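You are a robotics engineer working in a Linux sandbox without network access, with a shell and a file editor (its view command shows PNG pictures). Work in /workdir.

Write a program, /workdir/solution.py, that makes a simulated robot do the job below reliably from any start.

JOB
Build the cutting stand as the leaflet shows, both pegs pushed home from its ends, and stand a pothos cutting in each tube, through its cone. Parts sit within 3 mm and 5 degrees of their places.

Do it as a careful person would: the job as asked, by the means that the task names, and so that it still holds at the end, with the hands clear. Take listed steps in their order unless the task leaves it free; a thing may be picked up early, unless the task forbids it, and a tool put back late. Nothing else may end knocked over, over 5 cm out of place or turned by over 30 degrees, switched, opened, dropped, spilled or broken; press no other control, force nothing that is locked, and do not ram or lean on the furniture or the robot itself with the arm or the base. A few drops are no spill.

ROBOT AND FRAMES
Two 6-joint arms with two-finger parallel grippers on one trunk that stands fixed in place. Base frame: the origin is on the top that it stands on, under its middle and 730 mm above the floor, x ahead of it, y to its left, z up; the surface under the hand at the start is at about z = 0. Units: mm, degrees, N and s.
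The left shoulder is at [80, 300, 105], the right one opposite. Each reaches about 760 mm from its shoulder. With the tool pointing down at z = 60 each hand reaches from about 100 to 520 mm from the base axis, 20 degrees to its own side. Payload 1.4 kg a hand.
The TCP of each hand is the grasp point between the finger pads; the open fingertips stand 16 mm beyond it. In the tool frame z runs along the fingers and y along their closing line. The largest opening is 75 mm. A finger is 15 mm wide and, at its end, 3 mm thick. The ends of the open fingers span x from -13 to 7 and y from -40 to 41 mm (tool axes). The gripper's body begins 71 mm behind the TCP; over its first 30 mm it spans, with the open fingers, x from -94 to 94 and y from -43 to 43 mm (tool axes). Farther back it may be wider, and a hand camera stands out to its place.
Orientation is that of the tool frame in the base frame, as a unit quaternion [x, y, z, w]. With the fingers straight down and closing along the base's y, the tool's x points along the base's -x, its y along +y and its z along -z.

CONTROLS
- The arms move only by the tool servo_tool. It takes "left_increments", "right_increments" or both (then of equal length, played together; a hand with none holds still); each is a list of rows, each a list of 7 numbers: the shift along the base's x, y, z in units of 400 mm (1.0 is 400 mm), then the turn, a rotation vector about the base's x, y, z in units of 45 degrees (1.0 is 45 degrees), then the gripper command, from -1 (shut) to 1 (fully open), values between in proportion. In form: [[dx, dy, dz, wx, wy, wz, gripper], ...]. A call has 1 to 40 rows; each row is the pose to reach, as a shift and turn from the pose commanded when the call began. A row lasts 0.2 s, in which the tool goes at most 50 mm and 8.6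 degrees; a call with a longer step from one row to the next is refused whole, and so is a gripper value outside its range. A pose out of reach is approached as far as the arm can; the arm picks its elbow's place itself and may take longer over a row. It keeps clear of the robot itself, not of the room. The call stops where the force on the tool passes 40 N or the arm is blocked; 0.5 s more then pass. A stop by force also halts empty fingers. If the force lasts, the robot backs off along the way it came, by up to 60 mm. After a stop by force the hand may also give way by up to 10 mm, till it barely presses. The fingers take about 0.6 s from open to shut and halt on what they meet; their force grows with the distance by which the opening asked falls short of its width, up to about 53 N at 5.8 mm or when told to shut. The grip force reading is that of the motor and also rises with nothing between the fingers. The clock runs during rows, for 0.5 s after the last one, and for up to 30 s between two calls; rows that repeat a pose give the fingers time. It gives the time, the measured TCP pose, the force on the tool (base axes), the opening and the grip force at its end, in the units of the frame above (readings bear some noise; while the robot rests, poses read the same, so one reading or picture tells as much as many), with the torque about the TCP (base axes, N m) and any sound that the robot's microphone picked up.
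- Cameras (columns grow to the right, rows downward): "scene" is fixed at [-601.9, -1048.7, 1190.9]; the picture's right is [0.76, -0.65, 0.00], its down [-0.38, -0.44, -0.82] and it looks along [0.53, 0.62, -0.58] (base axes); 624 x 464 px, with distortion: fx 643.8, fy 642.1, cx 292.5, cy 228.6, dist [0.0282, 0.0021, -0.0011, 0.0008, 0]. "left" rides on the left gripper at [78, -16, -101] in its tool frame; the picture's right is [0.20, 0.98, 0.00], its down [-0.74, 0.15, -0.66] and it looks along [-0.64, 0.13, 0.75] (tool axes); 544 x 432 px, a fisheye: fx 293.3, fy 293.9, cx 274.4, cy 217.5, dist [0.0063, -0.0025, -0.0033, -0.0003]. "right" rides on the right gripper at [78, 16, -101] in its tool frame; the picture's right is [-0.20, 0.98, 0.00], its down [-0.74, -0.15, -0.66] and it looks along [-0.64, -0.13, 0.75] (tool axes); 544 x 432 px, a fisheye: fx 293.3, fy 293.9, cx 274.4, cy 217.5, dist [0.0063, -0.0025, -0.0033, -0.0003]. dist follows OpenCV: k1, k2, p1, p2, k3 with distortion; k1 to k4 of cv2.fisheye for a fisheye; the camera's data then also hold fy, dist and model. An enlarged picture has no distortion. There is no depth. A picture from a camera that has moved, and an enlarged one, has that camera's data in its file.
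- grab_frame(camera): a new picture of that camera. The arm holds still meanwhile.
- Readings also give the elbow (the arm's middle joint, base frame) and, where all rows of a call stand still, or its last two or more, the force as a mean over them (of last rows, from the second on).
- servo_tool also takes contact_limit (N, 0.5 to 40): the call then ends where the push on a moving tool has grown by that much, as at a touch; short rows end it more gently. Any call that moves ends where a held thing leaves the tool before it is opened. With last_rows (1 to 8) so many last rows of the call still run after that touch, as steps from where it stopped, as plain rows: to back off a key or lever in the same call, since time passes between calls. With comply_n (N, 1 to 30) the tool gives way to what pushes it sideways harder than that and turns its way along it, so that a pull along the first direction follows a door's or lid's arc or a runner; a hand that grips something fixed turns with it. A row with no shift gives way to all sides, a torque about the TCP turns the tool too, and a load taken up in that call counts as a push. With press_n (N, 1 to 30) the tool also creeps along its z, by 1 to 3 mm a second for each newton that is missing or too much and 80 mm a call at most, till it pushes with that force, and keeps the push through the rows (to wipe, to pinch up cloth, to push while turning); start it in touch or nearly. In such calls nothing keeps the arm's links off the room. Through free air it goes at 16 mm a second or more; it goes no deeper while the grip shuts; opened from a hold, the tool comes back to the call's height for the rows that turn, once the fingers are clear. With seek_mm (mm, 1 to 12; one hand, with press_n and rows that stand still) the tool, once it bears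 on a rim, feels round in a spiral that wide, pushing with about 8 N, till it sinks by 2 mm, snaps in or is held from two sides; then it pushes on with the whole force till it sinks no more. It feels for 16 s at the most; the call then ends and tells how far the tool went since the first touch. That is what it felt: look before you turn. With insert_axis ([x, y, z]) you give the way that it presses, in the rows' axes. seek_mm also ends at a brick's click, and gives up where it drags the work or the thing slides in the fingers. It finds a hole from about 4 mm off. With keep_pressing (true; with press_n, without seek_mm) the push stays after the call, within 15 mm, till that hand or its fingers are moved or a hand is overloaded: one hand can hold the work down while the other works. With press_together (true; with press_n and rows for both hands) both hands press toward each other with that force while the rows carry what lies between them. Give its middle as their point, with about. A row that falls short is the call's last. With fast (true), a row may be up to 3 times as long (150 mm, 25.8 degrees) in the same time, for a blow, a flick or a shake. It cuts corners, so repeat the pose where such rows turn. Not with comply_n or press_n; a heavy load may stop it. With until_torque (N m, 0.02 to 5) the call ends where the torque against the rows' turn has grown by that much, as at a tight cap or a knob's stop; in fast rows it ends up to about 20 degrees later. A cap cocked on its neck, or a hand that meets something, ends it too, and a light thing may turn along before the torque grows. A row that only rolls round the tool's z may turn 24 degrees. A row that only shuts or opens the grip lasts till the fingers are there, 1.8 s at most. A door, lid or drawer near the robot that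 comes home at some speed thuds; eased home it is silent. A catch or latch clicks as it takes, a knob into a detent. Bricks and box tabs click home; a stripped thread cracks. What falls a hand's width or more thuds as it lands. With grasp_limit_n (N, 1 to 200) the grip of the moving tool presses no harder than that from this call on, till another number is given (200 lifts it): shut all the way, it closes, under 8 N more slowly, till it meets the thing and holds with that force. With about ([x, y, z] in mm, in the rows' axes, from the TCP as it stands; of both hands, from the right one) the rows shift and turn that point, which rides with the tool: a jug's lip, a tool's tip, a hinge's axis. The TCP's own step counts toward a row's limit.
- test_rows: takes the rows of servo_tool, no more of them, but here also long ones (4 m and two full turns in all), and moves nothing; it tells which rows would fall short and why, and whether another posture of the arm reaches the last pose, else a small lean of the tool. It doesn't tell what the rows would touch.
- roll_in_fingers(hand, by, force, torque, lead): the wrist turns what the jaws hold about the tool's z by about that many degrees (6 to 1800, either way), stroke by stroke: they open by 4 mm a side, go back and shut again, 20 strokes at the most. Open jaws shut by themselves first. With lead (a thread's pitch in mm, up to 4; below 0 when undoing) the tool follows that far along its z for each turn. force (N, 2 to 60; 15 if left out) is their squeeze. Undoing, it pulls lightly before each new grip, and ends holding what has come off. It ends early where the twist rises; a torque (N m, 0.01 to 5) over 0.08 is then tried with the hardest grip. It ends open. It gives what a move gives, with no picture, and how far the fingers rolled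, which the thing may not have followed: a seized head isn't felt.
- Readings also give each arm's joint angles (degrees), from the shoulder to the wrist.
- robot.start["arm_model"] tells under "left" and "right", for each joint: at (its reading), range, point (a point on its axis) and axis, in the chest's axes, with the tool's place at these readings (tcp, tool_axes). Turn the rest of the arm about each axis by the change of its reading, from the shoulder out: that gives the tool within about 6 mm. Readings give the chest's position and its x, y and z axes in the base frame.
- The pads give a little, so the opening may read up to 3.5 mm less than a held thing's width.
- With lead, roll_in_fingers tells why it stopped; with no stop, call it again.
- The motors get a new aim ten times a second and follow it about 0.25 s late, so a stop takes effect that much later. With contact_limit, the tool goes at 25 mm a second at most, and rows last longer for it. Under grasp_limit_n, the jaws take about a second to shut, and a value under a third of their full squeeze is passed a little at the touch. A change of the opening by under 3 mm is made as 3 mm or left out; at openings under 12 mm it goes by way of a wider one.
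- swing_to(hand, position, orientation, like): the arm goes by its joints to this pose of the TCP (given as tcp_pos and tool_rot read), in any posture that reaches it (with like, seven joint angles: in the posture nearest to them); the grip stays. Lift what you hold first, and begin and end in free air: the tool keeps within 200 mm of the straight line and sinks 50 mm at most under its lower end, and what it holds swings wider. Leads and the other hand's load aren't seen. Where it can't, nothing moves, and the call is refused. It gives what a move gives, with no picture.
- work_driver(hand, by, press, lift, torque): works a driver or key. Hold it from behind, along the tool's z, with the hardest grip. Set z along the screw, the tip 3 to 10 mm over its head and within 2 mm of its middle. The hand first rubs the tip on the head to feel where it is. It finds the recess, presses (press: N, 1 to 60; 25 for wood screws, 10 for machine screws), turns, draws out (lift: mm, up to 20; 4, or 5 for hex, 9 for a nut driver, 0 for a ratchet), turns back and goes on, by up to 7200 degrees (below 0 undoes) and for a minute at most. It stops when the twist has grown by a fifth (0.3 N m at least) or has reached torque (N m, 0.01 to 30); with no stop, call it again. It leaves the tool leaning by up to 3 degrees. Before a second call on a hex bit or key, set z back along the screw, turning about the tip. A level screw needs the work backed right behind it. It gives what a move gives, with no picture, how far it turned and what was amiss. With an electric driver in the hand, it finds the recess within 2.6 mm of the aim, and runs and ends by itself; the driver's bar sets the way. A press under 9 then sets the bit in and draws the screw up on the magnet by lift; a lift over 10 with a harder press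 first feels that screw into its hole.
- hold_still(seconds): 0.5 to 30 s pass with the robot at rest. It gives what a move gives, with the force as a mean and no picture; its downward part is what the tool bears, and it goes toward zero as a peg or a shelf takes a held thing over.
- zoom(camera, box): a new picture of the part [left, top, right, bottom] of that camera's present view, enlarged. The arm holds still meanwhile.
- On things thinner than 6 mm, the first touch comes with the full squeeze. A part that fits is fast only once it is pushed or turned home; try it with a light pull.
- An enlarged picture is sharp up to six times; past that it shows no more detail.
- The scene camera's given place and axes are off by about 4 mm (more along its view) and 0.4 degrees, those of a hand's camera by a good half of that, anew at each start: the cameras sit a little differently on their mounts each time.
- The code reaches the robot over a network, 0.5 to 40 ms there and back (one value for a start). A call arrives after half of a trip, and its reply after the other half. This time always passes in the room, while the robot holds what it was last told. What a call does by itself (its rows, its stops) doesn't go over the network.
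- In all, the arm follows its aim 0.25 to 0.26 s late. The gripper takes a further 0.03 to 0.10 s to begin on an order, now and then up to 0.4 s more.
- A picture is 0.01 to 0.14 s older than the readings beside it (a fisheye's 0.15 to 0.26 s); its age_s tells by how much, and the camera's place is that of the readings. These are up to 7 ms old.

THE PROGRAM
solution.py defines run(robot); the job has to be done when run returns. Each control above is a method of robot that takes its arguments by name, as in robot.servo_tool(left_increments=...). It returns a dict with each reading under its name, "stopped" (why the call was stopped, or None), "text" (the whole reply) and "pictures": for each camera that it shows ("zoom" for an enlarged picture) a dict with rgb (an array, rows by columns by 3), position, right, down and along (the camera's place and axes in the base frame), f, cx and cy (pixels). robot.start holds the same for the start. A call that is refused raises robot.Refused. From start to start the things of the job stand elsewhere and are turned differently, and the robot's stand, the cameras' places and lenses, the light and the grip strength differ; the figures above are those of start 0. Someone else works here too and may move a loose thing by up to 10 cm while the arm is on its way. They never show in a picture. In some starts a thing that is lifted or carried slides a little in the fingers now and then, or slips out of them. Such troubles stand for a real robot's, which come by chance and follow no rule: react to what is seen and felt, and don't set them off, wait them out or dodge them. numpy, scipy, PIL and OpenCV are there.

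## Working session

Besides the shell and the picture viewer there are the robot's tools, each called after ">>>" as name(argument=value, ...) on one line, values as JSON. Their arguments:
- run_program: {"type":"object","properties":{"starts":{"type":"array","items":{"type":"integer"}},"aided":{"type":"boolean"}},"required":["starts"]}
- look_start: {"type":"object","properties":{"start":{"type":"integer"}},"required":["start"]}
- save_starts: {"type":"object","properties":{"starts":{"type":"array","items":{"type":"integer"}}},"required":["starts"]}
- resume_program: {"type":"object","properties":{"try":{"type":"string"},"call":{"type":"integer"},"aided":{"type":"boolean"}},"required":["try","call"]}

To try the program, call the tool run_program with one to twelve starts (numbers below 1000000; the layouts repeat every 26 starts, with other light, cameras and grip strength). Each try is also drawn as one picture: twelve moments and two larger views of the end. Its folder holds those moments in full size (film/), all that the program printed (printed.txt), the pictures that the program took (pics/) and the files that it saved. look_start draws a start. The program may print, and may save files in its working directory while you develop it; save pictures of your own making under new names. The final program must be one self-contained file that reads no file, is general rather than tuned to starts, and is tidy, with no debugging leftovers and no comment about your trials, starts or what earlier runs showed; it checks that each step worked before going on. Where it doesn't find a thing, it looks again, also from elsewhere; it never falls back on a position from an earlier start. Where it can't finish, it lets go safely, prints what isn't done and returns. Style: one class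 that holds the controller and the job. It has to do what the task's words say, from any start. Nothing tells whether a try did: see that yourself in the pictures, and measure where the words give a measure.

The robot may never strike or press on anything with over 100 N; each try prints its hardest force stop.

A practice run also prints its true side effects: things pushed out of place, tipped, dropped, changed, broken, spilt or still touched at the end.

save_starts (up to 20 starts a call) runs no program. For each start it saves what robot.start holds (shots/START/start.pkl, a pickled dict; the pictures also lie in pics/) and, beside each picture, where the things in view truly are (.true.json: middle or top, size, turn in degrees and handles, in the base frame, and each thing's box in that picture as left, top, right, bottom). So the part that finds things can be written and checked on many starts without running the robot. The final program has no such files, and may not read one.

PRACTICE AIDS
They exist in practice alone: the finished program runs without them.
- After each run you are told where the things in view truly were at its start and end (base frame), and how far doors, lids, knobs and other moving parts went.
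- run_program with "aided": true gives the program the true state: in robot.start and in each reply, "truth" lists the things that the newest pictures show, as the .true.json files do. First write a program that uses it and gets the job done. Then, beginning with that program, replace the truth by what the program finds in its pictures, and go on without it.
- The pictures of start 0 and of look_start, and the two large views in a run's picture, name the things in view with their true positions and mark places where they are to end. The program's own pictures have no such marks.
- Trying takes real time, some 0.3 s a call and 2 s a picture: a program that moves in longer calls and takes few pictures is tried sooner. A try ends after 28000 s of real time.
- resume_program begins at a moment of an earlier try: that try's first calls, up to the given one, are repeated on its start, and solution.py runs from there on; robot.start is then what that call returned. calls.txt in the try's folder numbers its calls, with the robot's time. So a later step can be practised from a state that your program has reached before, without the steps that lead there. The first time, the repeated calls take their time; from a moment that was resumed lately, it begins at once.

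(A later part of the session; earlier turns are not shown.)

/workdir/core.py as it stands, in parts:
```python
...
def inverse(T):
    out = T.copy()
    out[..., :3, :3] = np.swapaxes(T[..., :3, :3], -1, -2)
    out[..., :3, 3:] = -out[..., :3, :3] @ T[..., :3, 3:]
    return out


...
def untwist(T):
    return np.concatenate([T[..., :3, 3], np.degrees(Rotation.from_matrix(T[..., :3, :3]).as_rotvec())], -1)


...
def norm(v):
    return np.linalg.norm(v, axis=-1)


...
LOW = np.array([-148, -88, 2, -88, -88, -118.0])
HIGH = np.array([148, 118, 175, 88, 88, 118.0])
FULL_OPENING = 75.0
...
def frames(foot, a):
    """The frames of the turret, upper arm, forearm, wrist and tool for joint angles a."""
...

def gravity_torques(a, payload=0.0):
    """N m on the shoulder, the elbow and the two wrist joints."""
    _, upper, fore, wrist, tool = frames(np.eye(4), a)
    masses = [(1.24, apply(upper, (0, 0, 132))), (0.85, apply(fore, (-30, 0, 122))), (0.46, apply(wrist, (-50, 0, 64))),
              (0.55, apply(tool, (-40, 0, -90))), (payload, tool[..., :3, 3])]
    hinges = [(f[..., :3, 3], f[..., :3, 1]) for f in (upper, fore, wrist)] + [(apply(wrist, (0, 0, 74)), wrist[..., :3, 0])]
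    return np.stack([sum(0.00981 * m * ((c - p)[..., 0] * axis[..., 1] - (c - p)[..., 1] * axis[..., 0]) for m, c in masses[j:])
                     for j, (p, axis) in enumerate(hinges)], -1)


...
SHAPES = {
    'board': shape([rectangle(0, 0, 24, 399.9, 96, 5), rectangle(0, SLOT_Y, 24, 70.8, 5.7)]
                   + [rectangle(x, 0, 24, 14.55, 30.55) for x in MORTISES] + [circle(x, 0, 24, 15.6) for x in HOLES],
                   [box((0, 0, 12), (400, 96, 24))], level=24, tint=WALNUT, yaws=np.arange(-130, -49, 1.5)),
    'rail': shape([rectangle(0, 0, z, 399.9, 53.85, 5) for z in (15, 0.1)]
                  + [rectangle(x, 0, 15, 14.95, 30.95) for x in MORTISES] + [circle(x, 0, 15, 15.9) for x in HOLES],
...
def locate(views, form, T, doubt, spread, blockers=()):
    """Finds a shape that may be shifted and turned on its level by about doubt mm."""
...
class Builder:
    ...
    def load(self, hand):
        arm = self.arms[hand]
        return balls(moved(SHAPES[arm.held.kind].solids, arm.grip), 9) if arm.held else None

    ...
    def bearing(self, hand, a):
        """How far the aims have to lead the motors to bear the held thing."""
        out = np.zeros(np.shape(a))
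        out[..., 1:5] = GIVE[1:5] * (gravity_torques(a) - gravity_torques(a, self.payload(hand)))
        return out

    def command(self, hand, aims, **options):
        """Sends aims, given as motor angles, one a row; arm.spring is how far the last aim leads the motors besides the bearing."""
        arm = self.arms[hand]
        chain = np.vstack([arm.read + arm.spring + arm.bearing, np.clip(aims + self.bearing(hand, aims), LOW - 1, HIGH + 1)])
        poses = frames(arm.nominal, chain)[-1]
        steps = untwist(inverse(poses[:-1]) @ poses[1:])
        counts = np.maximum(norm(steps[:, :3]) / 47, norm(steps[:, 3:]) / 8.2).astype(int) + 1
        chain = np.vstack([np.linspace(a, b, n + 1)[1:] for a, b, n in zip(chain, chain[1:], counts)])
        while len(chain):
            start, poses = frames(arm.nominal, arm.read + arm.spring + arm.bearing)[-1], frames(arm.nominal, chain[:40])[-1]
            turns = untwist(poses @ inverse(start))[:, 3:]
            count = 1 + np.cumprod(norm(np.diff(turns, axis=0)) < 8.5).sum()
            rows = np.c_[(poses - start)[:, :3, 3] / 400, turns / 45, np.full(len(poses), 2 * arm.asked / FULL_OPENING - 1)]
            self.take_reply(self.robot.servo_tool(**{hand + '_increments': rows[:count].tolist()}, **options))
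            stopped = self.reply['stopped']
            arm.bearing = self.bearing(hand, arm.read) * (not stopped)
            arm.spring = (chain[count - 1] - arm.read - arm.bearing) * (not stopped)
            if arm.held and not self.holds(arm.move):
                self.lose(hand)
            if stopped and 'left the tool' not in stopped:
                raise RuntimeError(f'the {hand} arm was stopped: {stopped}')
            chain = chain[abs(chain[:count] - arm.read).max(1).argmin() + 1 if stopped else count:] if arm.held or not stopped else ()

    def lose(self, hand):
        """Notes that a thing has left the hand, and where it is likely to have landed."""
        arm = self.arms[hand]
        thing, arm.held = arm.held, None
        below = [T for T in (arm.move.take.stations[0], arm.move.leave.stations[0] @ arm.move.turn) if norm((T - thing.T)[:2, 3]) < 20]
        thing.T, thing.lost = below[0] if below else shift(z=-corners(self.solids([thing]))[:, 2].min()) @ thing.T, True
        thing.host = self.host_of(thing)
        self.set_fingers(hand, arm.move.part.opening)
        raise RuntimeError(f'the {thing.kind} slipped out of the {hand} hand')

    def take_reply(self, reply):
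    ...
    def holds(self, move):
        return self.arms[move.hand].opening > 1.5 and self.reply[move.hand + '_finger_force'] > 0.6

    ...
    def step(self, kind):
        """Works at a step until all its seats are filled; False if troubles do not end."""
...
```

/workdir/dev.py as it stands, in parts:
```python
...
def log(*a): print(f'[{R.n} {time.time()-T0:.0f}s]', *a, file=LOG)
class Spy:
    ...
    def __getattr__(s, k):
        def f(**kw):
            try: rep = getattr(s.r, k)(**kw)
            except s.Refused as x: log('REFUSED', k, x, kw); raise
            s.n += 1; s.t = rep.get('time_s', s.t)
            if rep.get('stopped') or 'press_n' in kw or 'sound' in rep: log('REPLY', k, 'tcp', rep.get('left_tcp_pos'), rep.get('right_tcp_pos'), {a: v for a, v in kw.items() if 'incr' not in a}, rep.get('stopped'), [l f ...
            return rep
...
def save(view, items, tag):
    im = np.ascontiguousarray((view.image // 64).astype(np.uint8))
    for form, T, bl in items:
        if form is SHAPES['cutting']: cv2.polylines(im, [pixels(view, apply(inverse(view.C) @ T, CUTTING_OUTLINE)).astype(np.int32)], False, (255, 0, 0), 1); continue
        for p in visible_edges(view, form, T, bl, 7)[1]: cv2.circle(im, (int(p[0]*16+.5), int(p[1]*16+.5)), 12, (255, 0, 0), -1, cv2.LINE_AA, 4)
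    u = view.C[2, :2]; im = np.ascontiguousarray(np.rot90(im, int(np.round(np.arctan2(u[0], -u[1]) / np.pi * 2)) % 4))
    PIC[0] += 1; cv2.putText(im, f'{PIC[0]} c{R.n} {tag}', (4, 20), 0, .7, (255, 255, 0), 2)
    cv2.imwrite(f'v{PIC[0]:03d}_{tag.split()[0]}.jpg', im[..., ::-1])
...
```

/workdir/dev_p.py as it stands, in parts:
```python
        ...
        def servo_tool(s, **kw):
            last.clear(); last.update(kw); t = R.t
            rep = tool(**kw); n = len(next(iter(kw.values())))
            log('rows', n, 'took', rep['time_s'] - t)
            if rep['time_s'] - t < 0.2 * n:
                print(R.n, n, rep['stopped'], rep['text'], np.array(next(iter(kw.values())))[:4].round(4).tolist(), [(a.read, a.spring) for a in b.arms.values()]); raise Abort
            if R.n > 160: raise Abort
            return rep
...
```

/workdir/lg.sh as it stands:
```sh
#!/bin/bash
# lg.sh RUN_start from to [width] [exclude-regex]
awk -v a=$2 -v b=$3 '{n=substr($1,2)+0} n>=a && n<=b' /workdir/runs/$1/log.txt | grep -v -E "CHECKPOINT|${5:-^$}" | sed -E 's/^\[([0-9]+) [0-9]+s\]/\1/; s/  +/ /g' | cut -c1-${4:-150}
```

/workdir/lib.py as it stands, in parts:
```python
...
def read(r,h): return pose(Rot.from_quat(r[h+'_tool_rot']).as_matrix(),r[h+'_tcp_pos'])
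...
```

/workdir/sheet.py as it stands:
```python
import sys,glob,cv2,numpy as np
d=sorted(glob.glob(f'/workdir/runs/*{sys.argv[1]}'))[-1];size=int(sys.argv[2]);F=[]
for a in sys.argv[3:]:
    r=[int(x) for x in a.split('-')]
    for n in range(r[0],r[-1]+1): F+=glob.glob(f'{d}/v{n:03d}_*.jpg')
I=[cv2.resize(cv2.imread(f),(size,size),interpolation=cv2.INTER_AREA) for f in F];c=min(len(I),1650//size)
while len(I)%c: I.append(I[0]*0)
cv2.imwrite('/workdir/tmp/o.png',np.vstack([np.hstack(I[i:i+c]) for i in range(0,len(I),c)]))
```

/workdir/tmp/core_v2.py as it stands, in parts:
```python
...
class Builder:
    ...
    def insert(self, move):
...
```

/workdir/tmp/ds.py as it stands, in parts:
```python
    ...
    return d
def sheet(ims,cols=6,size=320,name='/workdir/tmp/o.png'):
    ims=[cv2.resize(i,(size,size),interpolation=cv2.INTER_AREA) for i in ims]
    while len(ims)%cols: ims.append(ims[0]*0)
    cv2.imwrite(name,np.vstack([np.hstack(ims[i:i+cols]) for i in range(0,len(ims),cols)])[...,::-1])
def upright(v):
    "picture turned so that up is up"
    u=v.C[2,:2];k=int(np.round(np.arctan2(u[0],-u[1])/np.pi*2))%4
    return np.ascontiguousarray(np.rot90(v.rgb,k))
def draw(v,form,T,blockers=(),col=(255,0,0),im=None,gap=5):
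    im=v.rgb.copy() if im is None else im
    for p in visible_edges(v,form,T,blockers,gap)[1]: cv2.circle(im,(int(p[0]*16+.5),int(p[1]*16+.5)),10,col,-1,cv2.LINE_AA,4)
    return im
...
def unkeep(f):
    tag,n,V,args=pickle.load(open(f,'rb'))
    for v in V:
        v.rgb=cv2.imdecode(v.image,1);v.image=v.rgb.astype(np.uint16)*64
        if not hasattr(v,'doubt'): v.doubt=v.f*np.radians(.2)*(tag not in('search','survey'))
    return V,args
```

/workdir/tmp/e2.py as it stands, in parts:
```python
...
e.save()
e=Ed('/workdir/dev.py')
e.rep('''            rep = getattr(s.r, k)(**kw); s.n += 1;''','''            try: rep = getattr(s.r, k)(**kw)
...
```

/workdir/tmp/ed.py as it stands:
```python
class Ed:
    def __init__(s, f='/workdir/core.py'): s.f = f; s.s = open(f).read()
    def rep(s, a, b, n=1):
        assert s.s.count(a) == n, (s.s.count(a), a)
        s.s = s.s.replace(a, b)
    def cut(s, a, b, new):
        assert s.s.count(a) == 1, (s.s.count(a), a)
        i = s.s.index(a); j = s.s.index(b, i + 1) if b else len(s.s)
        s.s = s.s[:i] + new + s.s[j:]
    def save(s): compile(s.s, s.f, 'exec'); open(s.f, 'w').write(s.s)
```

```bash
cd /workdir; tail -32 runs/034_start177/calls.txt | tr '\n' ';'; echo; grep rows runs/034_start177/log.txt | tail -12; diff <(head -146 runs/034_start177/calls.txt) <(head -146 runs/032_start177/calls.txt) | head
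```

```text
131 229.5 s servo_tool;132 234.2 s servo_tool;133 235.2 s hold_still;134 235.2 s zoom;135 236.9 s servo_tool;136 238.0 s hold_still;137 238.0 s zoom;138 240.5 s servo_tool;139 241.5 s hold_still;140 241.5 s zoom;141 244.4 s servo_tool;142 245.5 s hold_still;143 245.5 s zoom;144 251.0 s servo_tool;145 252.0 s hold_still;146 252.0 s zoom;147 255.0 s servo_tool;148 256.0 s hold_still;149 256.0 s zoom;150 257.5 s servo_tool;151 258.5 s hold_still;152 258.5 s zoom;153 261.4 s servo_tool;154 262.5 s hold_still;155 262.5 s zoom;156 265.0 s servo_tool;157 266.0 s hold_still;158 266.0 s zoom;159 268.1 s servo_tool;160 269.2 s hold_still;161 269.2 s zoom;162 271.1 s servo_tool;
[130 174s] rows 29 took 6.400000000000006
[131 177s] rows 21 took 4.699999999999989
[134 180s] rows 6 took 1.700000000000017
[137 183s] rows 10 took 2.5
[140 186s] rows 12 took 2.9000000000000057
[143 190s] rows 25 took 5.5
[146 193s] rows 12 took 3.0
[149 195s] rows 5 took 1.5
[152 198s] rows 12 took 2.8999999999999773
[155 201s] rows 10 took 2.5
[158 204s] rows 8 took 2.1000000000000227
[161 206s] rows 7 took 1.900000000000034
1,77c1,77
< 1 3.7 s servo_tool
< 2 7.2 s servo_tool
< 3 11.1 s servo_tool
< 4 14.9 s servo_tool
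< 5 14.9 s zoom
< 6 14.9 s zoom
< 7 14.9 s zoom
< 8 23.8 s servo_tool
< 9 24.8 s hold_still
```

```bash
cd /workdir; cp core.py tmp/core_v7.py; python3 - <<'E'
import sys
sys.path.insert(0,'/workdir/tmp'); from ed import Ed
e=Ed()
e.cut('    def command(self, hand, aims, **options):','    def lose(self, hand):','''    def command(self, hand, aims, **options):
        """Sends aims, given as motor angles, one a row; arm.spring is how far the last aim leads the motors besides the bearing."""
        arm = self.arms[hand]
        chain, halts = np.clip(aims + self.bearing(hand, aims), LOW + 0.3, HIGH - 0.3), 0
        while len(chain):
            start = arm.read + arm.spring + arm.bearing
            chain = in_short_steps(np.vstack([start, chain]))
            start, poses = frames(arm.nominal, start)[-1], frames(arm.nominal, chain[:40])[-1]
            turns = untwist(poses @ inverse(start))[:, 3:]
            count = 1 + np.cumprod(norm(np.diff(turns, axis=0)) < 8.5).sum()
            rows = np.c_[(poses - start)[:, :3, 3] / 400, turns / 45, np.full(len(poses), 2 * arm.asked / FULL_OPENING - 1)]
            due = self.reply['time_s'] + 0.2 * count
            self.take_reply(self.robot.servo_tool(**{hand + '_increments': rows[:count].tolist()}, **options))
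            stopped, lag = self.reply['stopped'], abs(chain[:count] - arm.read).max(1)
            halted = bool(stopped) or self.reply['time_s'] < due or lag[-1] > 25
            halts += halted
            arm.bearing = self.bearing(hand, arm.read) * (not halted)
            arm.spring = (chain[count - 1] - arm.read - arm.bearing) * (not halted)
            if arm.held and not self.holds(arm.move):
                self.lose(hand)
            if stopped and 'left the tool' not in stopped or halts > 4:
                raise RuntimeError(f'the {hand} arm was stopped: {stopped or "it falls short of its aims"}')
            chain = chain[lag.argmin() + 1 if halted else count:] if arm.held or not stopped else ()

''')
e.rep('''def gravity_torques(a, payload=0.0):''','''def in_short_steps(chain):
    """The postures after the first of a chain, with so many between them that a row can take each step."""
    poses = frames(np.eye(4), chain)[-1]
    steps = untwist(inverse(poses[:-1]) @ poses[1:])
    counts = np.max([norm(steps[:, :3]) / 47, norm(steps[:, 3:]) / 8.2, abs(np.diff(chain, axis=0)).max(1) / 12], 0).astype(int) + 1
    return np.vstack([np.linspace(a, b, n + 1)[1:] for a, b, n in zip(chain, chain[1:], counts)])


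def gravity_torques(a, payload=0.0):''')
e.save()
s=open('/workdir/dev.py').read()
s=s.replace("""            s.n += 1; s.t = rep.get('time_s', s.t)
""","""            s.n += 1; before, s.t = s.t, rep.get('time_s', s.t)
            if k == 'servo_tool' and not rep.get('stopped') and s.t - before < 0.2 * len(next(iter(kw.values()))): log('REPLY SHORT', rep['text'])
""")
open('/workdir/dev.py','w').write(s)
E
tail -3 tmp/ed.py; grep -nE "===" runs/032_start173/log.txt | sed -n 12,20p | cut -c1-260; ./lg.sh 032_start173 375 461 190 'settle|set_fingers|offset' | head -120
```

```text
        i = s.s.index(a); j = s.s.index(b, i + 1) if b else len(s.s)
        s.s = s.s[:i] + new + s.s[j:]
    def save(s): compile(s.s, s.f, 'exec'); open(s.f, 'w').write(s.s)
184:[382 876s] mount === peg14 loose host board (409.5,129.6,100.9 yaw -83.4 tilt 0.5)
197:[399 911s] squeeze_home === peg14 SEATED host board (411.3,113.1,100.6 yaw -82.8 tilt 0.1)
199:[400 912s] === take plate9 (622.7,-443.2,11.9 yaw -65.6 tilt 0.0) right[0] cost 4.9 seat 0 tcp [-0. -8. 31.] lean 56 a [-23.  44.  78.  14. -37. -32.]
242:[461 1110s] === TROUBLE the plate slipped out of the right hand ['g', 'mount', 'back_out', 'glide', 'follow', 'command', 'lose']
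292:[537 1306s] === TROUBLE the board cannot be found ['g', 'find_lost', 'g', 'find_lost']
338:[617 1491s] === TROUBLE the board cannot be found ['g', 'find_lost']
341:[618 1502s] === TROUBLE row 1 steps farther than a row can; nothing moved ['g', 'find_lost', 'look_closely', 'close_views', 'tour', 'park', 'g', 'go', 'follow', 'command', 'f', 'call', '_answer']
346:[619 1507s] === TROUBLE row 1 steps farther than a row can; nothing moved ['g', 'find_lost', 'look_closely', 'close_views', 'tour', 'g', 'go', 'follow', 'command', 'f', 'call', '_answer']
349:[620 1509s] === TROUBLE row 1 steps farther than a row can; nothing moved ['g', 'find_lost', 'look_closely', 'close_views', 'tour', 'park', 'g', 'go', 'follow', 'command', 'f', 'call', '_answer']
375 left_to_go 18.1 [-18. -0.2 1. 0. -0.4 -0.1] F [0.9, -0.6, 1.1] w 15.0
376 left_to_go 17.3 [-17.3 -1.3 1.6 0.1 -0.1 0.1] F [-2.2, 0.2, -0.8] w 15.0
381 locate stand 1 pic 58 share 0.82 n 412 moved [ 1.2 -1. -0.2 -0.3 -0.1 -0.2] (432.3,-61.8,-0.2 yaw -83.2 tilt 0.3)
382 locate_along peg 1 pic 59 share 0.54 n 93 moved [-18. -0.6 0.4 0.4 -0.4 -0.2] (409.5,129.6,100.9 yaw -83.4 tilt 0.5)
382 mount === peg14 loose host board (409.5,129.6,100.9 yaw -83.4 tilt 0.5)
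387 locate stand 1 pic 60 share 0.86 n 709 moved [-0.9 0.5 -0.1 -0.1 0.1 0.4] (432.7,-60.8,-0.1 yaw -82.8 tilt 0.2)
398 locate stand 1 pic 61 share 0.92 n 748 moved [-0.7 0.4 -0.2 -0. -0. 0. ] (432.9,-60.1,-0.2 yaw -82.8 tilt 0.1)
399 locate_along peg 1 pic 62 share 0.54 n 102 moved [-0. 0. -0.1 0. -0.1 -0.3] (411.3,113.2,100.6 yaw -83.2 tilt 0.2)
399 squeeze_home === peg14 SEATED host board (411.3,113.1,100.6 yaw -82.8 tilt 0.1)
400 === take plate9 (622.7,-443.2,11.9 yaw -65.6 tilt 0.0) right[0] cost 4.9 seat 0 tcp [-0. -8. 31.] lean 56 a [-23. 44. 78. 14. -37. -32.]
405 locate plate 1 pic 63 share 0.78 n 156 moved [-0.2 -2.7 -0.8 0.5 0.9 8.2] (620.1,-444.1,11.1 yaw -57.4 tilt 1.0)
414 held pic 64 share 0.48 n 133 slid [ 0.5 -0.2 1.3 0.9 -3.9 -0.3]
415 held pic 65 share 0.74 n 99 slid [-2.4 -0.2 3.4 1.9 2.3 1.3]
415 held pic 66 share 0.46 n 85 slid [-10.7 -0. -9.6 0.8 -12.5 0.7]
415 held pic 67 share 1.00 n 62 slid [ 2.1 0. 11.3 5.7 12.7 4. ]
415 held pic 68 share 0.98 n 49 slid [ 4.7 0. 12.1 3.1 -12.3 2.7]
419 held pic 69 share 0.71 n 143 slid [-0. 0. 0.1 0.3 -0.1 0.3]
420 locate stand 1 pic 70 share 0.87 n 579 moved [-0.2 0.7 -0.1 -0.1 -0.1 -0.1] (433.6,-59.8,-0.1 yaw -82.9 tilt 0.1)
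426 left_to_go 10.0 [ 1.1 4.6 10. 1.2 0.5 -0.8] F [-0.3, -0.5, 1.9] w 68.8
430 held pic 71 share 0.69 n 140 slid [ 0. 0. 0. 0.1 -0. 0.1]
431 held pic 72 share 0.73 n 100 slid [ 0. 0. 0.2 0.1 -0.1 0.1]
431 held pic 73 share 0.54 n 99 slid [11.2 0. 3.2 -0.7 11.9 0. ]
431 held pic 74 share 0.39 n 88 slid [ 0. -0. -0.1 0.5 0.2 0.3]
431 held pic 75 share 0.69 n 107 slid [ -3.3 -0. -0.4 -0.7 -14.6 -0.7]
432 locate stand 1 pic 76 share 0.87 n 578 moved [-0.2 -0.1 -0.3 -0. -0.1 -0. ] (433.5,-59.6,-0.3 yaw -82.9 tilt 0.1)
437 left_to_go 10.0 [ 0.7 4.8 10. 1.4 0.5 -0.7] F [0.0, -0.7, 1.0] w 68.8
441 held pic 77 share 0.69 n 138 slid [-0.1 0. -0. 0. -0. 0.1]
442 held pic 78 share 0.83 n 159 slid [-3.4 -0. 2.1 0.2 9.6 0.4]
442 held pic 79 share 0.72 n 170 slid [15.4 -0. 0.3 0.8 0.7 0.5]
442 held pic 80 share 0.67 n 156 slid [-4.6 0. -3.3 -0.3 6.6 0. ]
442 held pic 81 share 0.67 n 78 slid [ -6.8 -0. 3.7 -0.7 -13.5 -0.7]
443 locate stand 1 pic 82 share 0.85 n 552 moved [ 0. -0.1 -0.3 -0. -0.1 0.1] (433.5,-59.6,-0.3 yaw -82.9 tilt 0.1)
449 left_to_go 11.5 [ 0.3 4. 11.5 0.8 0.3 0.1] F [0.7, -0.7, 5.3] w 68.6
453 held pic 83 share 0.83 n 236 slid [ 0.6 -0. -0.2 0.4 -0.8 0.2]
454 locate stand 1 pic 84 share 0.75 n 488 moved [-0.4 0. -0.1 -0. -0.1 -0. ] (433.4,-59.2,-0.1 yaw -82.9 tilt 0.1)
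459 left_to_go 10.5 [-1.2 4.7 10.5 1.4 1.4 -0.5] F [0.3, -1.0, 1.3] w 68.6
460 REPLY servo_tool tcp [168.5, 585.7, 397.0] [397.8, -66.2, 72.7] {} stopped in row 3 (right hand): the held thing left the tool; the commanded pose is now the measured one ['stopped in ro
461 === TROUBLE the plate slipped out of the right hand ['g', 'mount', 'back_out', 'glide', 'follow', 'command', 'lose']
```

```bash
cd /workdir; python3 sheet.py 032_start173 400 63-69 78 83-84; grep -h "left_to_go" runs/032_start1{62,66,69,71,75,79,58}/log.txt | grep "w 6[89]" | cut -c1-130
```

```text
[607 1324s] left_to_go 2.3 [-1.4  0.2  2.3 -0.3  0.2  0.1] F [0.6, -0.4, -2.2] w 68.8
[608 1328s] left_to_go 1.3 [-0.4  0.5  1.3  0.1 -0.1  0.2] F [0.1, 0.1, -1.6] w 68.8
[609 1333s] left_to_go -0.1 [ 1.  -0.3 -0.1 -0.2 -0.  -0.4] F [0.3, -0.5, 0.9] w 68.8
[444 1036s] left_to_go 1.7 [-0.2 -1.4  1.7 -0.6 -0.   0.2] F [-0.9, 0.7, 1.1] w 69.1
[445 1041s] left_to_go 2.8 [ 0.  -0.6  2.8 -0.1  0.  -0.1] F [-3.2, -1.4, 4.0] w 69.1
[446 1045s] left_to_go 2.1 [-0.6 -1.2  2.1 -0.3 -0.   0.1] F [-0.8, -0.3, 4.8] w 69.1
[447 1051s] left_to_go 1.1 [-1.6 -2.   1.1 -0.6  0.3  0.4] F [-1.3, -1.7, 7.5] w 69.1
[738 1667s] left_to_go 0.5 [ 2.   0.3  0.5 -0.2 -0.1 -0. ] F [0.4, -0.9, -1.5] w 69.3
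[739 1671s] left_to_go 0.1 [ 0.7  1.2  0.1  0.1 -0.2 -0.1] F [-1.1, -1.5, -0.4] w 69.3
[740 1676s] left_to_go 0.2 [ 0.3 -0.2  0.2  0.  -0.   0.2] F [-0.6, 0.6, 1.8] w 69.3
[591 1358s] left_to_go 1.1 [ 1.4 -0.2  1.1 -0.3 -0.   0. ] F [1.1, -0.7, -2.7] w 69.2
[592 1362s] left_to_go 1.2 [ 0.9 -0.5  1.2 -0.1 -0.1  0.1] F [0.5, 0.0, 0.1] w 69.2
[593 1367s] left_to_go 0.8 [ 0.4 -0.9  0.8 -0.1 -0.2  0.2] F [-0.9, -1.1, 0.9] w 69.2
[494 1133s] left_to_go 1.1 [ 1.7  0.4  1.1 -0.2 -0.1 -0.1] F [0.5, -0.4, -2.1] w 69.2
[495 1138s] left_to_go 1.6 [ 0.4  0.7  1.6  0.1  0.1 -0.1] F [0.0, -0.5, -0.8] w 69.2
[496 1143s] left_to_go 0.0 [ 0.8 -0.4  0.  -0.   0.   0. ] F [-0.3, 0.3, 0.2] w 69.2
[468 1037s] left_to_go 10.3 [-6.6  5.  10.3  1.3  1.4  0.1] F [-0.6, 1.4, 2.4] w 69.0
[478 1074s] left_to_go 8.5 [ 1.1  3.2  8.5  0.8 -1.7  1.6] F [0.4, -1.8, 1.3] w 69.0
[488 1109s] left_to_go 8.5 [ 3.6  3.   8.5  1.  -1.4  0.6] F [0.7, -0.9, 3.6] w 69.0
[499 1153s] left_to_go 9.5 [-5.6  3.2  9.5  0.7  0.9  0.7] F [-0.1, -1.8, 2.4] w 69.0
[511 1198s] left_to_go 8.9 [ 3.6  2.9  8.9  1.2 -1.9  0.9] F [-2.7, -0.6, 3.3] w 69.0
[522 1243s] left_to_go 2.8 [ 0.4  2.1  2.8  0.3 -0.2  0.2] F [0.8, 1.1, 0.0] w 69.0
[523 1248s] left_to_go 2.8 [-0.1  1.7  2.8  0.4 -0.6  0.2] F [2.0, 0.0, 0.6] w 69.0
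[524 1254s] left_to_go -0.0 [-0.7  0.7 -0.   0.2 -0.2  0.3] F [0.7, 0.3, 1.0] w 69.0
[395 861s] left_to_go 0.3 [ 1.7 -0.4  0.3 -0.3  0.  -0.2] F [-0.3, -1.1, -1.4] w 69.2
[396 865s] left_to_go 0.2 [ 1.3  0.6  0.2  0.1 -0.1 -0.2] F [0.1, -1.0, -1.2] w 69.2
[397 870s] left_to_go -0.3 [ 1.5 -0.2 -0.3 -0.1 -0.1  0.1] F [0.2, 0.6, 0.4] w 69.2
```

View /workdir/tmp/o.png

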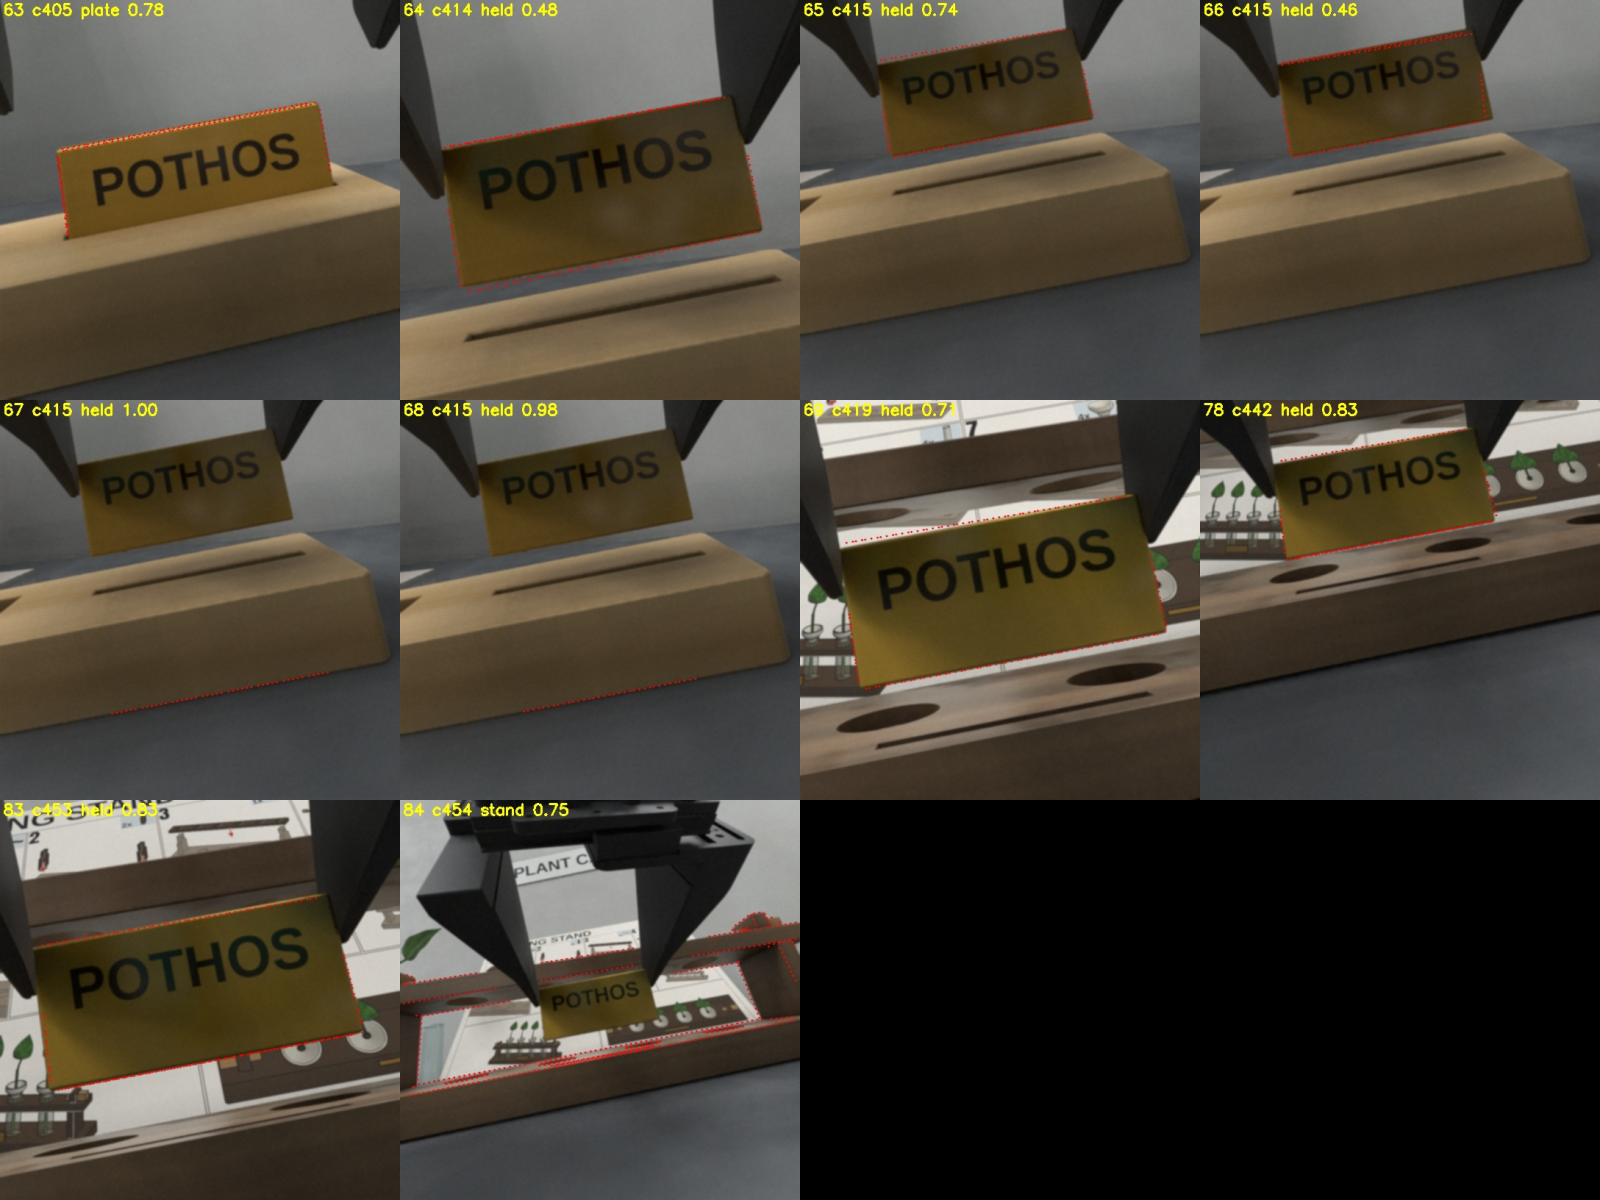

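```bash
cd /workdir; grep -E " (rack|plate|upright) \(" runs/032_start173/log.txt | cut -c1-100; python3 - <<'E'
import json
for n in (17,23):
    t=json.load(open(f'/workdir/shots/{n}/pics/000_scene.true.json'))['things']
    print(n,[(x['name'],x.get('middle'),x.get('turn')or x.get('turned')) for x in t if 'plate' in x['name'] or 'upright' in x['name']], list(t[0]))
E
for s in 158 162 166 169 171 173 175 178 179; do echo $s; grep -E "take plate|locate plate 1" runs/032_start$s/log.txt | head -2| cut -c1-150; grep -A12 "take plate" runs/032_start$s/log.txt | grep held | head -3 | cut -c1-120; done
```

```text
[191 420s] 6 rack (597.9,-388.6,-0.1 yaw -65.6 tilt 0.0)
[191 420s] 7 upright (566.9,-320.3,6.9 yaw -65.6 tilt 0.0)
[191 420s] 8 upright (591.7,-374.9,6.9 yaw -65.6 tilt 0.0)
[191 420s] 9 plate (622.7,-443.2,11.9 yaw -65.6 tilt 0.0)
17 [('walnut upright', None, None), ('walnut upright', None, None), ('brass name plate', None, None)] ['name', 'centre', 'size', 'yaw', 'tilt', 'foot_top_z', 'box']
23 [('walnut upright', None, None), ('walnut upright', None, None), ('brass name plate', None, None)] ['name', 'centre', 'size', 'yaw', 'tilt', 'foot_top_z', 'box']
158
[372 799s] === take plate9 (492.8,-467.4,11.9 yaw -90.4 tilt 0.0) right[0] cost 4.7 seat 0 tcp [-0. -8. 31.] lean 56 a [-28.  16. 124. -11. -22. -17.]
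[377 808s] locate plate 1 pic 60 share 1.00 n 179 moved [-0.2  1.5  0.   0.9  0.1  0. ] (494.3,-467.2,11.9 yaw -90.3 tilt 0.9)
[385 820s] held pic 61 share 0.90 n 182 slid [-0.6 -0.1 -0.1  0.6 -0.2  0.6]
[389 834s] held pic 62 share 0.90 n 185 slid [-0.  -0.1 -0.1 -0.4  0.1 -0.2]
162
[557 1206s] === take plate9 (513.7,-146.7,11.9 yaw -83.1 tilt 0.0) right[0] cost 7.5 RELAY (263.4,-76.1,0.0 yaw -113.1 tilt 0.0) tcp [-0. -3. 34.] lea
[562 1215s] locate plate 1 pic 90 share 1.00 n 183 moved [-1.   1.3  0.5 -0.8 -0.2 -0.1] (514.9,-145.6,12.4 yaw -83.2 tilt 0.8)
[571 1232s] held pic 91 share 0.86 n 235 slid [-0.8  0.   0.3 -0.1 -1.8 -0.3]
[573 1236s] held pic 92 share 0.88 n 240 slid [-0.1 -0.   0.1  0.  -0.   0. ]
[598 1282s] held pic 95 share 0.91 n 185 slid [ 0.2 -0.2 -1.   1.   0.5  0.6]
166
[402 942s] === take plate9 (622.4,-538.7,11.7 yaw -57.4 tilt 0.0) right[0] cost 6.2 seat 0 tcp [-0. -6. 28.] lean 60 a [-34.  64.  41.  42. -52. -49.]
[407 952s] locate plate 1 pic 62 share 0.89 n 179 moved [ 3.  -4.6 -1.2 -0.6  0.4  8.2] (620.1,-543.7,10.5 yaw -49.2 tilt 0.7)
[434 992s] held pic 67 share 1.00 n 291 slid [-0.4 -0.2  1.   0.8  2.1  0.2]
[437 1004s] held pic 68 share 0.97 n 286 slid [ 0.  -0.1 -0.2 -0.4  0.7 -0.2]
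169
[712 1594s] === take plate9 (455.7,-424.1,11.9 yaw -88.0 tilt 0.0) right[0] cost 5.1 seat 0 tcp [-0. -8. 31.] lean 52 a [-24.   6. 132.  -6. -20. -17.
[717 1602s] locate plate 1 pic 134 share 0.99 n 183 moved [ 0.4 -1.6 -0.4 -0.8 -0.1 -0. ] (454.1,-424.6,11.5 yaw -88.0 tilt 0.8)
[728 1622s] held pic 135 share 0.94 n 256 slid [-0.7 -0.   0.6  0.2 -0.4  0.1]
[732 1639s] held pic 136 share 0.94 n 259 slid [ 0.   0.  -0.1 -0.1  0.1 -0.1]
171
[569 1298s] === take plate9 (563.0,-464.4,12.2 yaw -104.3 tilt 0.0) right[0] cost 4.3 seat 0 tcp [-0. -6. 28.] lean 60 a [-19.  26. 114. -19.  -4.  -3
[574 1307s] locate plate 1 pic 116 share 1.00 n 181 moved [-0.7 -0.9 -0.3 -0.9 -0.1 -0. ] (562.3,-463.5,12.0 yaw -104.3 tilt 0.9)
[582 1320s] held pic 117 share 0.89 n 182 slid [-0.6  0.1  0.6  0.1 -0.5  0.3]
[585 1331s] held pic 118 share 0.79 n 160 slid [ 0.3  0.2 -1.7 -0.7 -1.7 -0.4]
173
[400 912s] === take plate9 (622.7,-443.2,11.9 yaw -65.6 tilt 0.0) right[0] cost 4.9 seat 0 tcp [-0. -8. 31.] lean 56 a [-23.  44.  78.  14. -37. -32.]
[405 921s] locate plate 1 pic 63 share 0.78 n 156 moved [-0.2 -2.7 -0.8  0.5  0.9  8.2] (620.1,-444.1,11.1 yaw -57.4 tilt 1.0)
[414 939s] held pic 64 share 0.48 n 133 slid [ 0.5 -0.2  1.3  0.9 -3.9 -0.3]
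[415 940s] held pic 65 share 0.74 n 99 slid [-2.4 -0.2  3.4  1.9  2.3  1.3]
[415 941s] held pic 66 share 0.46 n 85 slid [-10.7  -0.   -9.6   0.8 -12.5   0.7]
175
[474 1075s] === take plate9 (534.3,-397.6,11.8 yaw -89.5 tilt 0.0) right[0] cost 4.6 seat 0 tcp [-0. -6. 28.] lean 60 a [-16.  18. 125. -21. -14.  -8.
[478 1084s] locate plate 1 pic 75 share 1.00 n 177 moved [-0.9  1.  -0.  -0.3 -0.1  0. ] (535.3,-396.7,11.7 yaw -89.4 tilt 0.3)
[485 1094s] held pic 76 share 0.90 n 182 slid [-0.5 -0.1  0.8  0.3 -0.1  0.3]
[488 1106s] held pic 77 share 0.89 n 185 slid [ 0.2  0.1 -0.4 -0.2  0.  -0.1]
178
[505 1119s] === take plate9 (499.3,-578.6,12.1 yaw -92.1 tilt 0.0) right[0] cost 5.0 seat 0 tcp [-0. -8. 31.] lean 54 a [-40.  29. 102.   3. -29. -25.
[510 1128s] locate plate 1 pic 92 share 0.90 n 181 moved [ 1.4 -3.7 -1.   0.3  1.2  8.2] (495.6,-579.9,11.1 yaw -83.9 tilt 1.3)
[519 1143s] held pic 93 share 0.58 n 111 slid [-2.1 -0.1  2.8  1.6  0.9  1.3]
[520 1144s] held pic 94 share 0.71 n 133 slid [-3.4  0.1  2.1 -0.9 10.3 -0.1]
[520 1144s] held pic 95 share 0.86 n 113 slid [ 8.3 -0.  10.4  0.2  9.5  0.6]
179
[441 959s] === take plate9 (457.0,-439.4,12.0 yaw -88.6 tilt 0.0) right[0] cost 7.1 seat 0 tcp [-0. -8. 34.] lean 50 a [-26.   7. 127.  -1. -21. -18.]
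[446 968s] locate plate 1 pic 65 share 0.69 n 139 moved [ 0.6 -2.  -1.2  0.1  1.1  5.9] (455.0,-440.1,10.8 yaw -82.8 tilt 1.1)
[457 987s] held pic 66 share 0.56 n 155 slid [-1.7  0.   1.4  1.5 -0.6  1.6]
[458 988s] held pic 67 share 0.89 n 170 slid [-4.2 -0.3  4.9  2.9  3.2  2. ]
[458 989s] held pic 68 share 0.54 n 103 slid [-11.    0.   -7.6   1.1 -12.7   1.2]
```

```bash
cd /workdir; sed -n '/^def edge_maps/,/^def locate_along/p' core.py; sed -n 1,40p tmp/ds.py
```

```text
def edge_maps(view, tolerance):
    """For each of eight directions, how well an edge of that direction shows near each pixel."""
    light, warmth, _ = cv2.split(cv2.GaussianBlur(tones(view), (0, 0), 0.7))
    channels = [light, 2 * warmth]
    slopes = [(cv2.Sobel(c, -1, 1, 0) / 8, cv2.Sobel(c, -1, 0, 1) / 8) for c in channels]
    size = 2 * int(tolerance / 2) + 1
    maps = []
    for a in np.arange(8) * np.pi / 8:
        c, s = float(np.cos(a)), float(np.sin(a))
        m = cv2.magnitude(*[x * c + y * s for x, y in slopes]) - 1.5 * cv2.magnitude(*[y * c - x * s for x, y in slopes])
        m = cv2.GaussianBlur(cv2.dilate(np.clip((m - 0.005) / 0.03, 0, 1), np.ones((size, size))), (0, 0), tolerance / 2)
        maps.append(m - 0.7 * cv2.blur(m, (8 * size + 1, 8 * size + 1)))
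    return np.array(maps)


def match(view, form, T, poses, tolerance, blockers=()):
    """How well the edges of a shape, as seen at T, suit the picture at each of the poses."""
    points, _, normal, _ = visible_edges(view, form, T, blockers)
    if not len(points):
        return np.zeros(len(poses))
    pick = slice(None, None, len(points) // 120 + 1)
    direction = np.round(np.arctan2(normal[pick, 1], normal[pick, 0]) / np.pi * 8).astype(int) % 8
    uv = np.round(pixels(view, apply(inverse(view.C) @ poses, points[pick]))).astype(int)
    inside = (uv >= 0).all(2) & (uv < view.size).all(2)
    uv = np.clip(uv, 0, view.size - 1)
    return (edge_maps(view, tolerance)[direction, uv[..., 1], uv[..., 0]] * inside).mean(1)


def best_fit(views, form, expected, poses, scores, spread, blockers=()):
    """Fits a shape from the expected pose and from the best few others, one of which has to suit clearly better to be taken."""
    best, scores = fit(views, form, expected, expected, spread, blockers), scores.copy()
    marks, bar = corners(form.solids)[::3], best.share + 0.06
    scores[norm(apply(poses, marks) - apply(best.T, marks)).max(1) < 2] = -9
    for _ in range(3):
        if best.share > 0.85:
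            break
        T = poses[scores.argmax()]
        found = fit(views, form, T, T @ twist(untwist(inverse(T) @ expected).clip(np.negative(spread), spread)), spread, blockers)
        if found.share > bar:
            best, bar = found, found.share
        scores[norm(apply(poses, marks) - apply(T, marks)).max(1) < 4] = -9
    return best


def locate(views, form, T, doubt, spread, blockers=()):
    """Finds a shape that may be shifted and turned on its level by about doubt mm."""
    body = corners(moved(form.solids, T))
    middle = flat(*(body.min(0) + body.max(0))[:2] / 2, yaw_of(T))
    reach, step = norm(body[:, :2] - middle[:2, 3]).max(), max(doubt / 7, 0.5)
    turns = span(min(np.degrees(doubt / reach), 12), np.degrees(1.5 * step / reach)) if len(form.yaws) > 1 or abs(T[2, 2]) < 0.9 else (0,)
    poses = middle @ flat(*grid(span(doubt, step), span(doubt, step), turns).T) @ inverse(middle) @ T
    scores = sum((match(v, form, T, poses, max(3, step * v.f / norm(v.C[:3, 3] - T[:3, 3])), blockers) for v in views), np.zeros(len(poses)))
    return best_fit(views, form, T, poses, scores, spread, blockers)


def locate_along(views, form, T, way, blockers):
import sys,pickle,cv2,numpy as np,glob
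sys.path.insert(0,'/workdir')
from core import *
np.set_printoptions(precision=2,suppress=True,linewidth=170)
def load(n,run=None):
    f=sorted(glob.glob(f'/workdir/runs/{run or "*"}_start{n}/data.pkl'))[-1]
    d=pickle.load(open(f,'rb'));V=[]
    for t,v in d['views']:
        rgb=cv2.imdecode(v['rgb'],1)
        w=make_view(dict(rgb=rgb,f=v['f'],cx=v['centre'][0],cy=v['centre'][1]),v['C'],v['blockers']);w.tag=t;w.rgb=rgb;V.append(w)
    d['views']=V
    t=[t for t in d['truth'] if 'board' in t['name']][0]
    d['fix']=d['board']@inverse(flat(*t['centre'][:2],t['yaw']))
    for t in d['truth']: t['T']=d['fix']@flat(*t['centre'][:2],t['yaw'])
    return d
def sheet(ims,cols=6,size=320,name='/workdir/tmp/o.png'):
    ims=[cv2.resize(i,(size,size),interpolation=cv2.INTER_AREA) for i in ims]
    while len(ims)%cols: ims.append(ims[0]*0)
    cv2.imwrite(name,np.vstack([np.hstack(ims[i:i+cols]) for i in range(0,len(ims),cols)])[...,::-1])
def upright(v):
    "picture turned so that up is up"
    u=v.C[2,:2];k=int(np.round(np.arctan2(u[0],-u[1])/np.pi*2))%4
    return np.ascontiguousarray(np.rot90(v.rgb,k))
def draw(v,form,T,blockers=(),col=(255,0,0),im=None,gap=5):
    im=v.rgb.copy() if im is None else im
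    for p in visible_edges(v,form,T,blockers,gap)[1]: cv2.circle(im,(int(p[0]*16+.5),int(p[1]*16+.5)),10,col,-1,cv2.LINE_AA,4)
    return im
def rect(v,T,ur,vr,s=6,g=10):
    "plane z=0 of T; u right, v up"
    u=np.arange(ur[0],ur[1],1/s);w=np.arange(vr[1],vr[0],-1/s)
    P=np.stack(list(np.meshgrid(u,w))+[np.zeros((len(w),len(u)))],-1)
    im=sample(v.rgb,pixels(v,apply(inverse(v.C)@T,P))).copy()
    im=(255*(im/255.)**0.7).astype(np.uint8)
    if g:
        o=im.copy()
        for x in np.arange(np.ceil(ur[0]/g)*g,ur[1],g):
            o[:,int((x-ur[0])*s+.5)]=(0,255,255);cv2.putText(im,str(int(x)),(int((x-ur[0])*s)+2,12),0,.4,(255,255,0))
        for y in np.arange(np.floor(vr[1]/g)*g,vr[0],-g):
            o[min(int((vr[1]-y)*s+.5),len(o)-1)]=(0,255,255);cv2.putText(im,str(int(y)),(2,int((vr[1]-y)*s)-2),0,.4,(255,255,0))
        im=cv2.addWeighted(im,.7,o,.3,0)
```

```bash
cd /workdir/tmp; sed -n 41,80p ds.py; cat > t1.py <<'E'
from ds import *
import core
ims=[]
for s,k in ((166,62),(173,63),(178,92),(179,65),(158,60),(169,134)):
    tag,n,V,a=unkeep(f'/workdir/runs/032_start{s}/k{k:03d}.pkl')
    name,T,spread,bl,res=a
    _f=core.fit
    def spy(views,form,T0,exp,*r,**k):
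        o=_f(views,form,T0,exp,*r,**k); print('   from',untwist(inverse(T)@T0),'->',untwist(inverse(T)@o.T),f'{o.share:.2f}',o.count); return o
    core.fit=spy; print(s); r=core.locate(V,SHAPES[name],T,7,spread,bl); core.fit=_f
    v=V[0]; im=draw(v,SHAPES[name],T,bl,(0,255,0)); im=draw(v,SHAPES[name],r.T,bl,im=im); v.rgb=im; ims.append(upright(v))
sheet(ims,3,600)
E
python3 t1.py
```

```text
    return im
def cuboid(c,s,trim=1.5):
    c,h=np.array(c,float),np.array(s)/2;out=[]
    for k in range(3):
        for p in grid(*[(0,) if j==k else(-1,1) for j in range(3)]):
            e=np.eye(3)[k];out.append(line(c+(p-e)*h,c+(p+e)*h,trim))
    return np.vstack(out)
from scipy.spatial import cKDTree
def pfit(V,Ts,fn,p,ps,cam=(1.5,1.5,1.5,.3,.3,.3),reaches=(10,8,6,4,4,3,3,2,2),blockers=()):
    p0=p=np.array(p,float);ps=np.array(ps,float);n=len(p);Ts=list(Ts);T0=list(Ts)
    for reach in reaches:
        f=fn(p);fs=[fn(p+1e-4*e) for e in np.eye(n)];A=[];B=[];W=[]
        for k,(v,T) in enumerate(zip(V,Ts)):
            pts,uv,nr,J=visible_edges(v,f,T,blockers,3)
            if not len(pts): continue
            eye=apply(inverse(T),v.C[:3,3]);o=outline(f,eye)[:,:3];i=cKDTree(o).query(pts)[1]
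            D=[]
            for g in fs:
                o2=outline(g,eye)[:,:3];j=cKDTree(o2).query(pts)[1];dd=(o2[j]-pts)/1e-4;dd[norm(dd)>10]=0;D.append((dd*J[:,:3]).sum(1))
            off,cl=nearest_edges(v,uv,nr,reach);M=np.zeros((len(pts),n+6*len(V)));M[:,:n]=np.array(D).T;M[:,n+6*k:n+6*k+6]=J
            A.append(M);B.append(off);W.append(cl)
        A,B,W=np.vstack(A),np.hstack(B),np.hstack(W);pr=1/np.r_[ps,np.tile(cam,len(V))]**2*4;x=np.zeros(len(pr))
        st=np.r_[p-p0,np.hstack([untwist(inverse(a)@b) for a,b in zip(T0,Ts)])]
        for sc in(.6,.36,.24):
            w=W/(1+((B-A@x)/max(sc*reach,.6))**2)**2;H=A.T@(A*w[:,None])+np.diag(pr);x=np.linalg.solve(H,A.T@(w*B)-pr*st)
        p=p+x[:n];Ts=[T@twist(x[n+6*k:n+6*k+6]) for k,T in enumerate(Ts)]
    print('p',p,'\nsd',np.sqrt(np.diag(np.linalg.inv(H))[:n])*2,'share',((abs(B-A@x)<1)&(W>0)).mean())
    return p,Ts
def unkeep(f):
    tag,n,V,args=pickle.load(open(f,'rb'))
    for v in V:
        v.rgb=cv2.imdecode(v.image,1);v.image=v.rgb.astype(np.uint16)*64
        if not hasattr(v,'doubt'): v.doubt=v.f*np.radians(.2)*(tag not in('search','survey'))
    return V,argsTraceback (most recent call last):
  File "/workdir/tmp/t1.py", line 5, in <module>
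    tag,n,V,a=unkeep(f'/workdir/runs/032_start{s}/k{k:03d}.pkl')
    ^^^^^^^^^
ValueError: not enough values to unpack (expected 4, got 2)
```

```bash
cd /workdir/tmp; sed -i 's/tag,n,V,a=unkeep/V,a=unkeep/' t1.py; python3 t1.py
```

```text
166
   from [-0.  0.  0.  0.  0.  0.] -> [ 0.44 -0.42 -1.28 -0.69  0.2  -0.01] 0.82 147
   from [ 3.   -7.    0.   -0.    0.    9.86] -> [ 3.01 -4.63 -1.18 -0.56  0.36  8.21] 0.89 180
173
   from [0. 0. 0. 0. 0. 0.] -> [-0.18  1.06 -0.72  0.01  0.08  0.07] 0.61 109
   from [-0.   -6.    0.   -0.    0.    9.86] -> [-0.2  -2.76 -0.81  0.49  0.84  8.22] 0.81 166
   from [-0.   -3.    0.   -0.    0.    7.39] -> [-0.18 -1.44 -0.46  0.07  0.62  5.77] 0.66 133
   from [-0.   -1.    0.   -0.    0.    2.46] -> [-0.17  0.75 -0.69  0.01  0.18  1.02] 0.61 110
178
   from [0. 0. 0. 0. 0. 0.] -> [-0.52 -1.07 -0.75  0.19  0.08  0.01] 0.48 87
   from [ 2.   -6.   -0.   -0.   -0.    9.86] -> [ 1.4  -3.75 -1.02  0.19  1.22  8.23] 0.88 178
179
   from [0. 0. 0. 0. 0. 0.] -> [ 0.81  0.93 -1.    0.12  0.09  0.13] 0.61 109
   from [ 1.   -4.    0.   -0.    0.    7.39] -> [ 0.96 -1.66 -0.8   0.16  0.21  5.86] 0.54 109
   from [ 1.   -2.    0.   -0.    0.    2.46] -> [ 0.78  0.6  -0.92  0.13  0.29  1.05] 0.61 108
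   from [ 1.   -7.    0.   -0.    0.    9.86] -> [ 1.   -3.51 -0.81  0.12  0.15  8.45] 0.44 87
158
   from [-0.  0.  0.  0.  0.  0.] -> [-0.22  1.42  0.03  0.82  0.09  0.04] 1.00 178
169
   from [-0.  0.  0.  0.  0.  0.] -> [ 0.39 -1.7  -0.38 -0.8  -0.06 -0.03] 1.00 184
```

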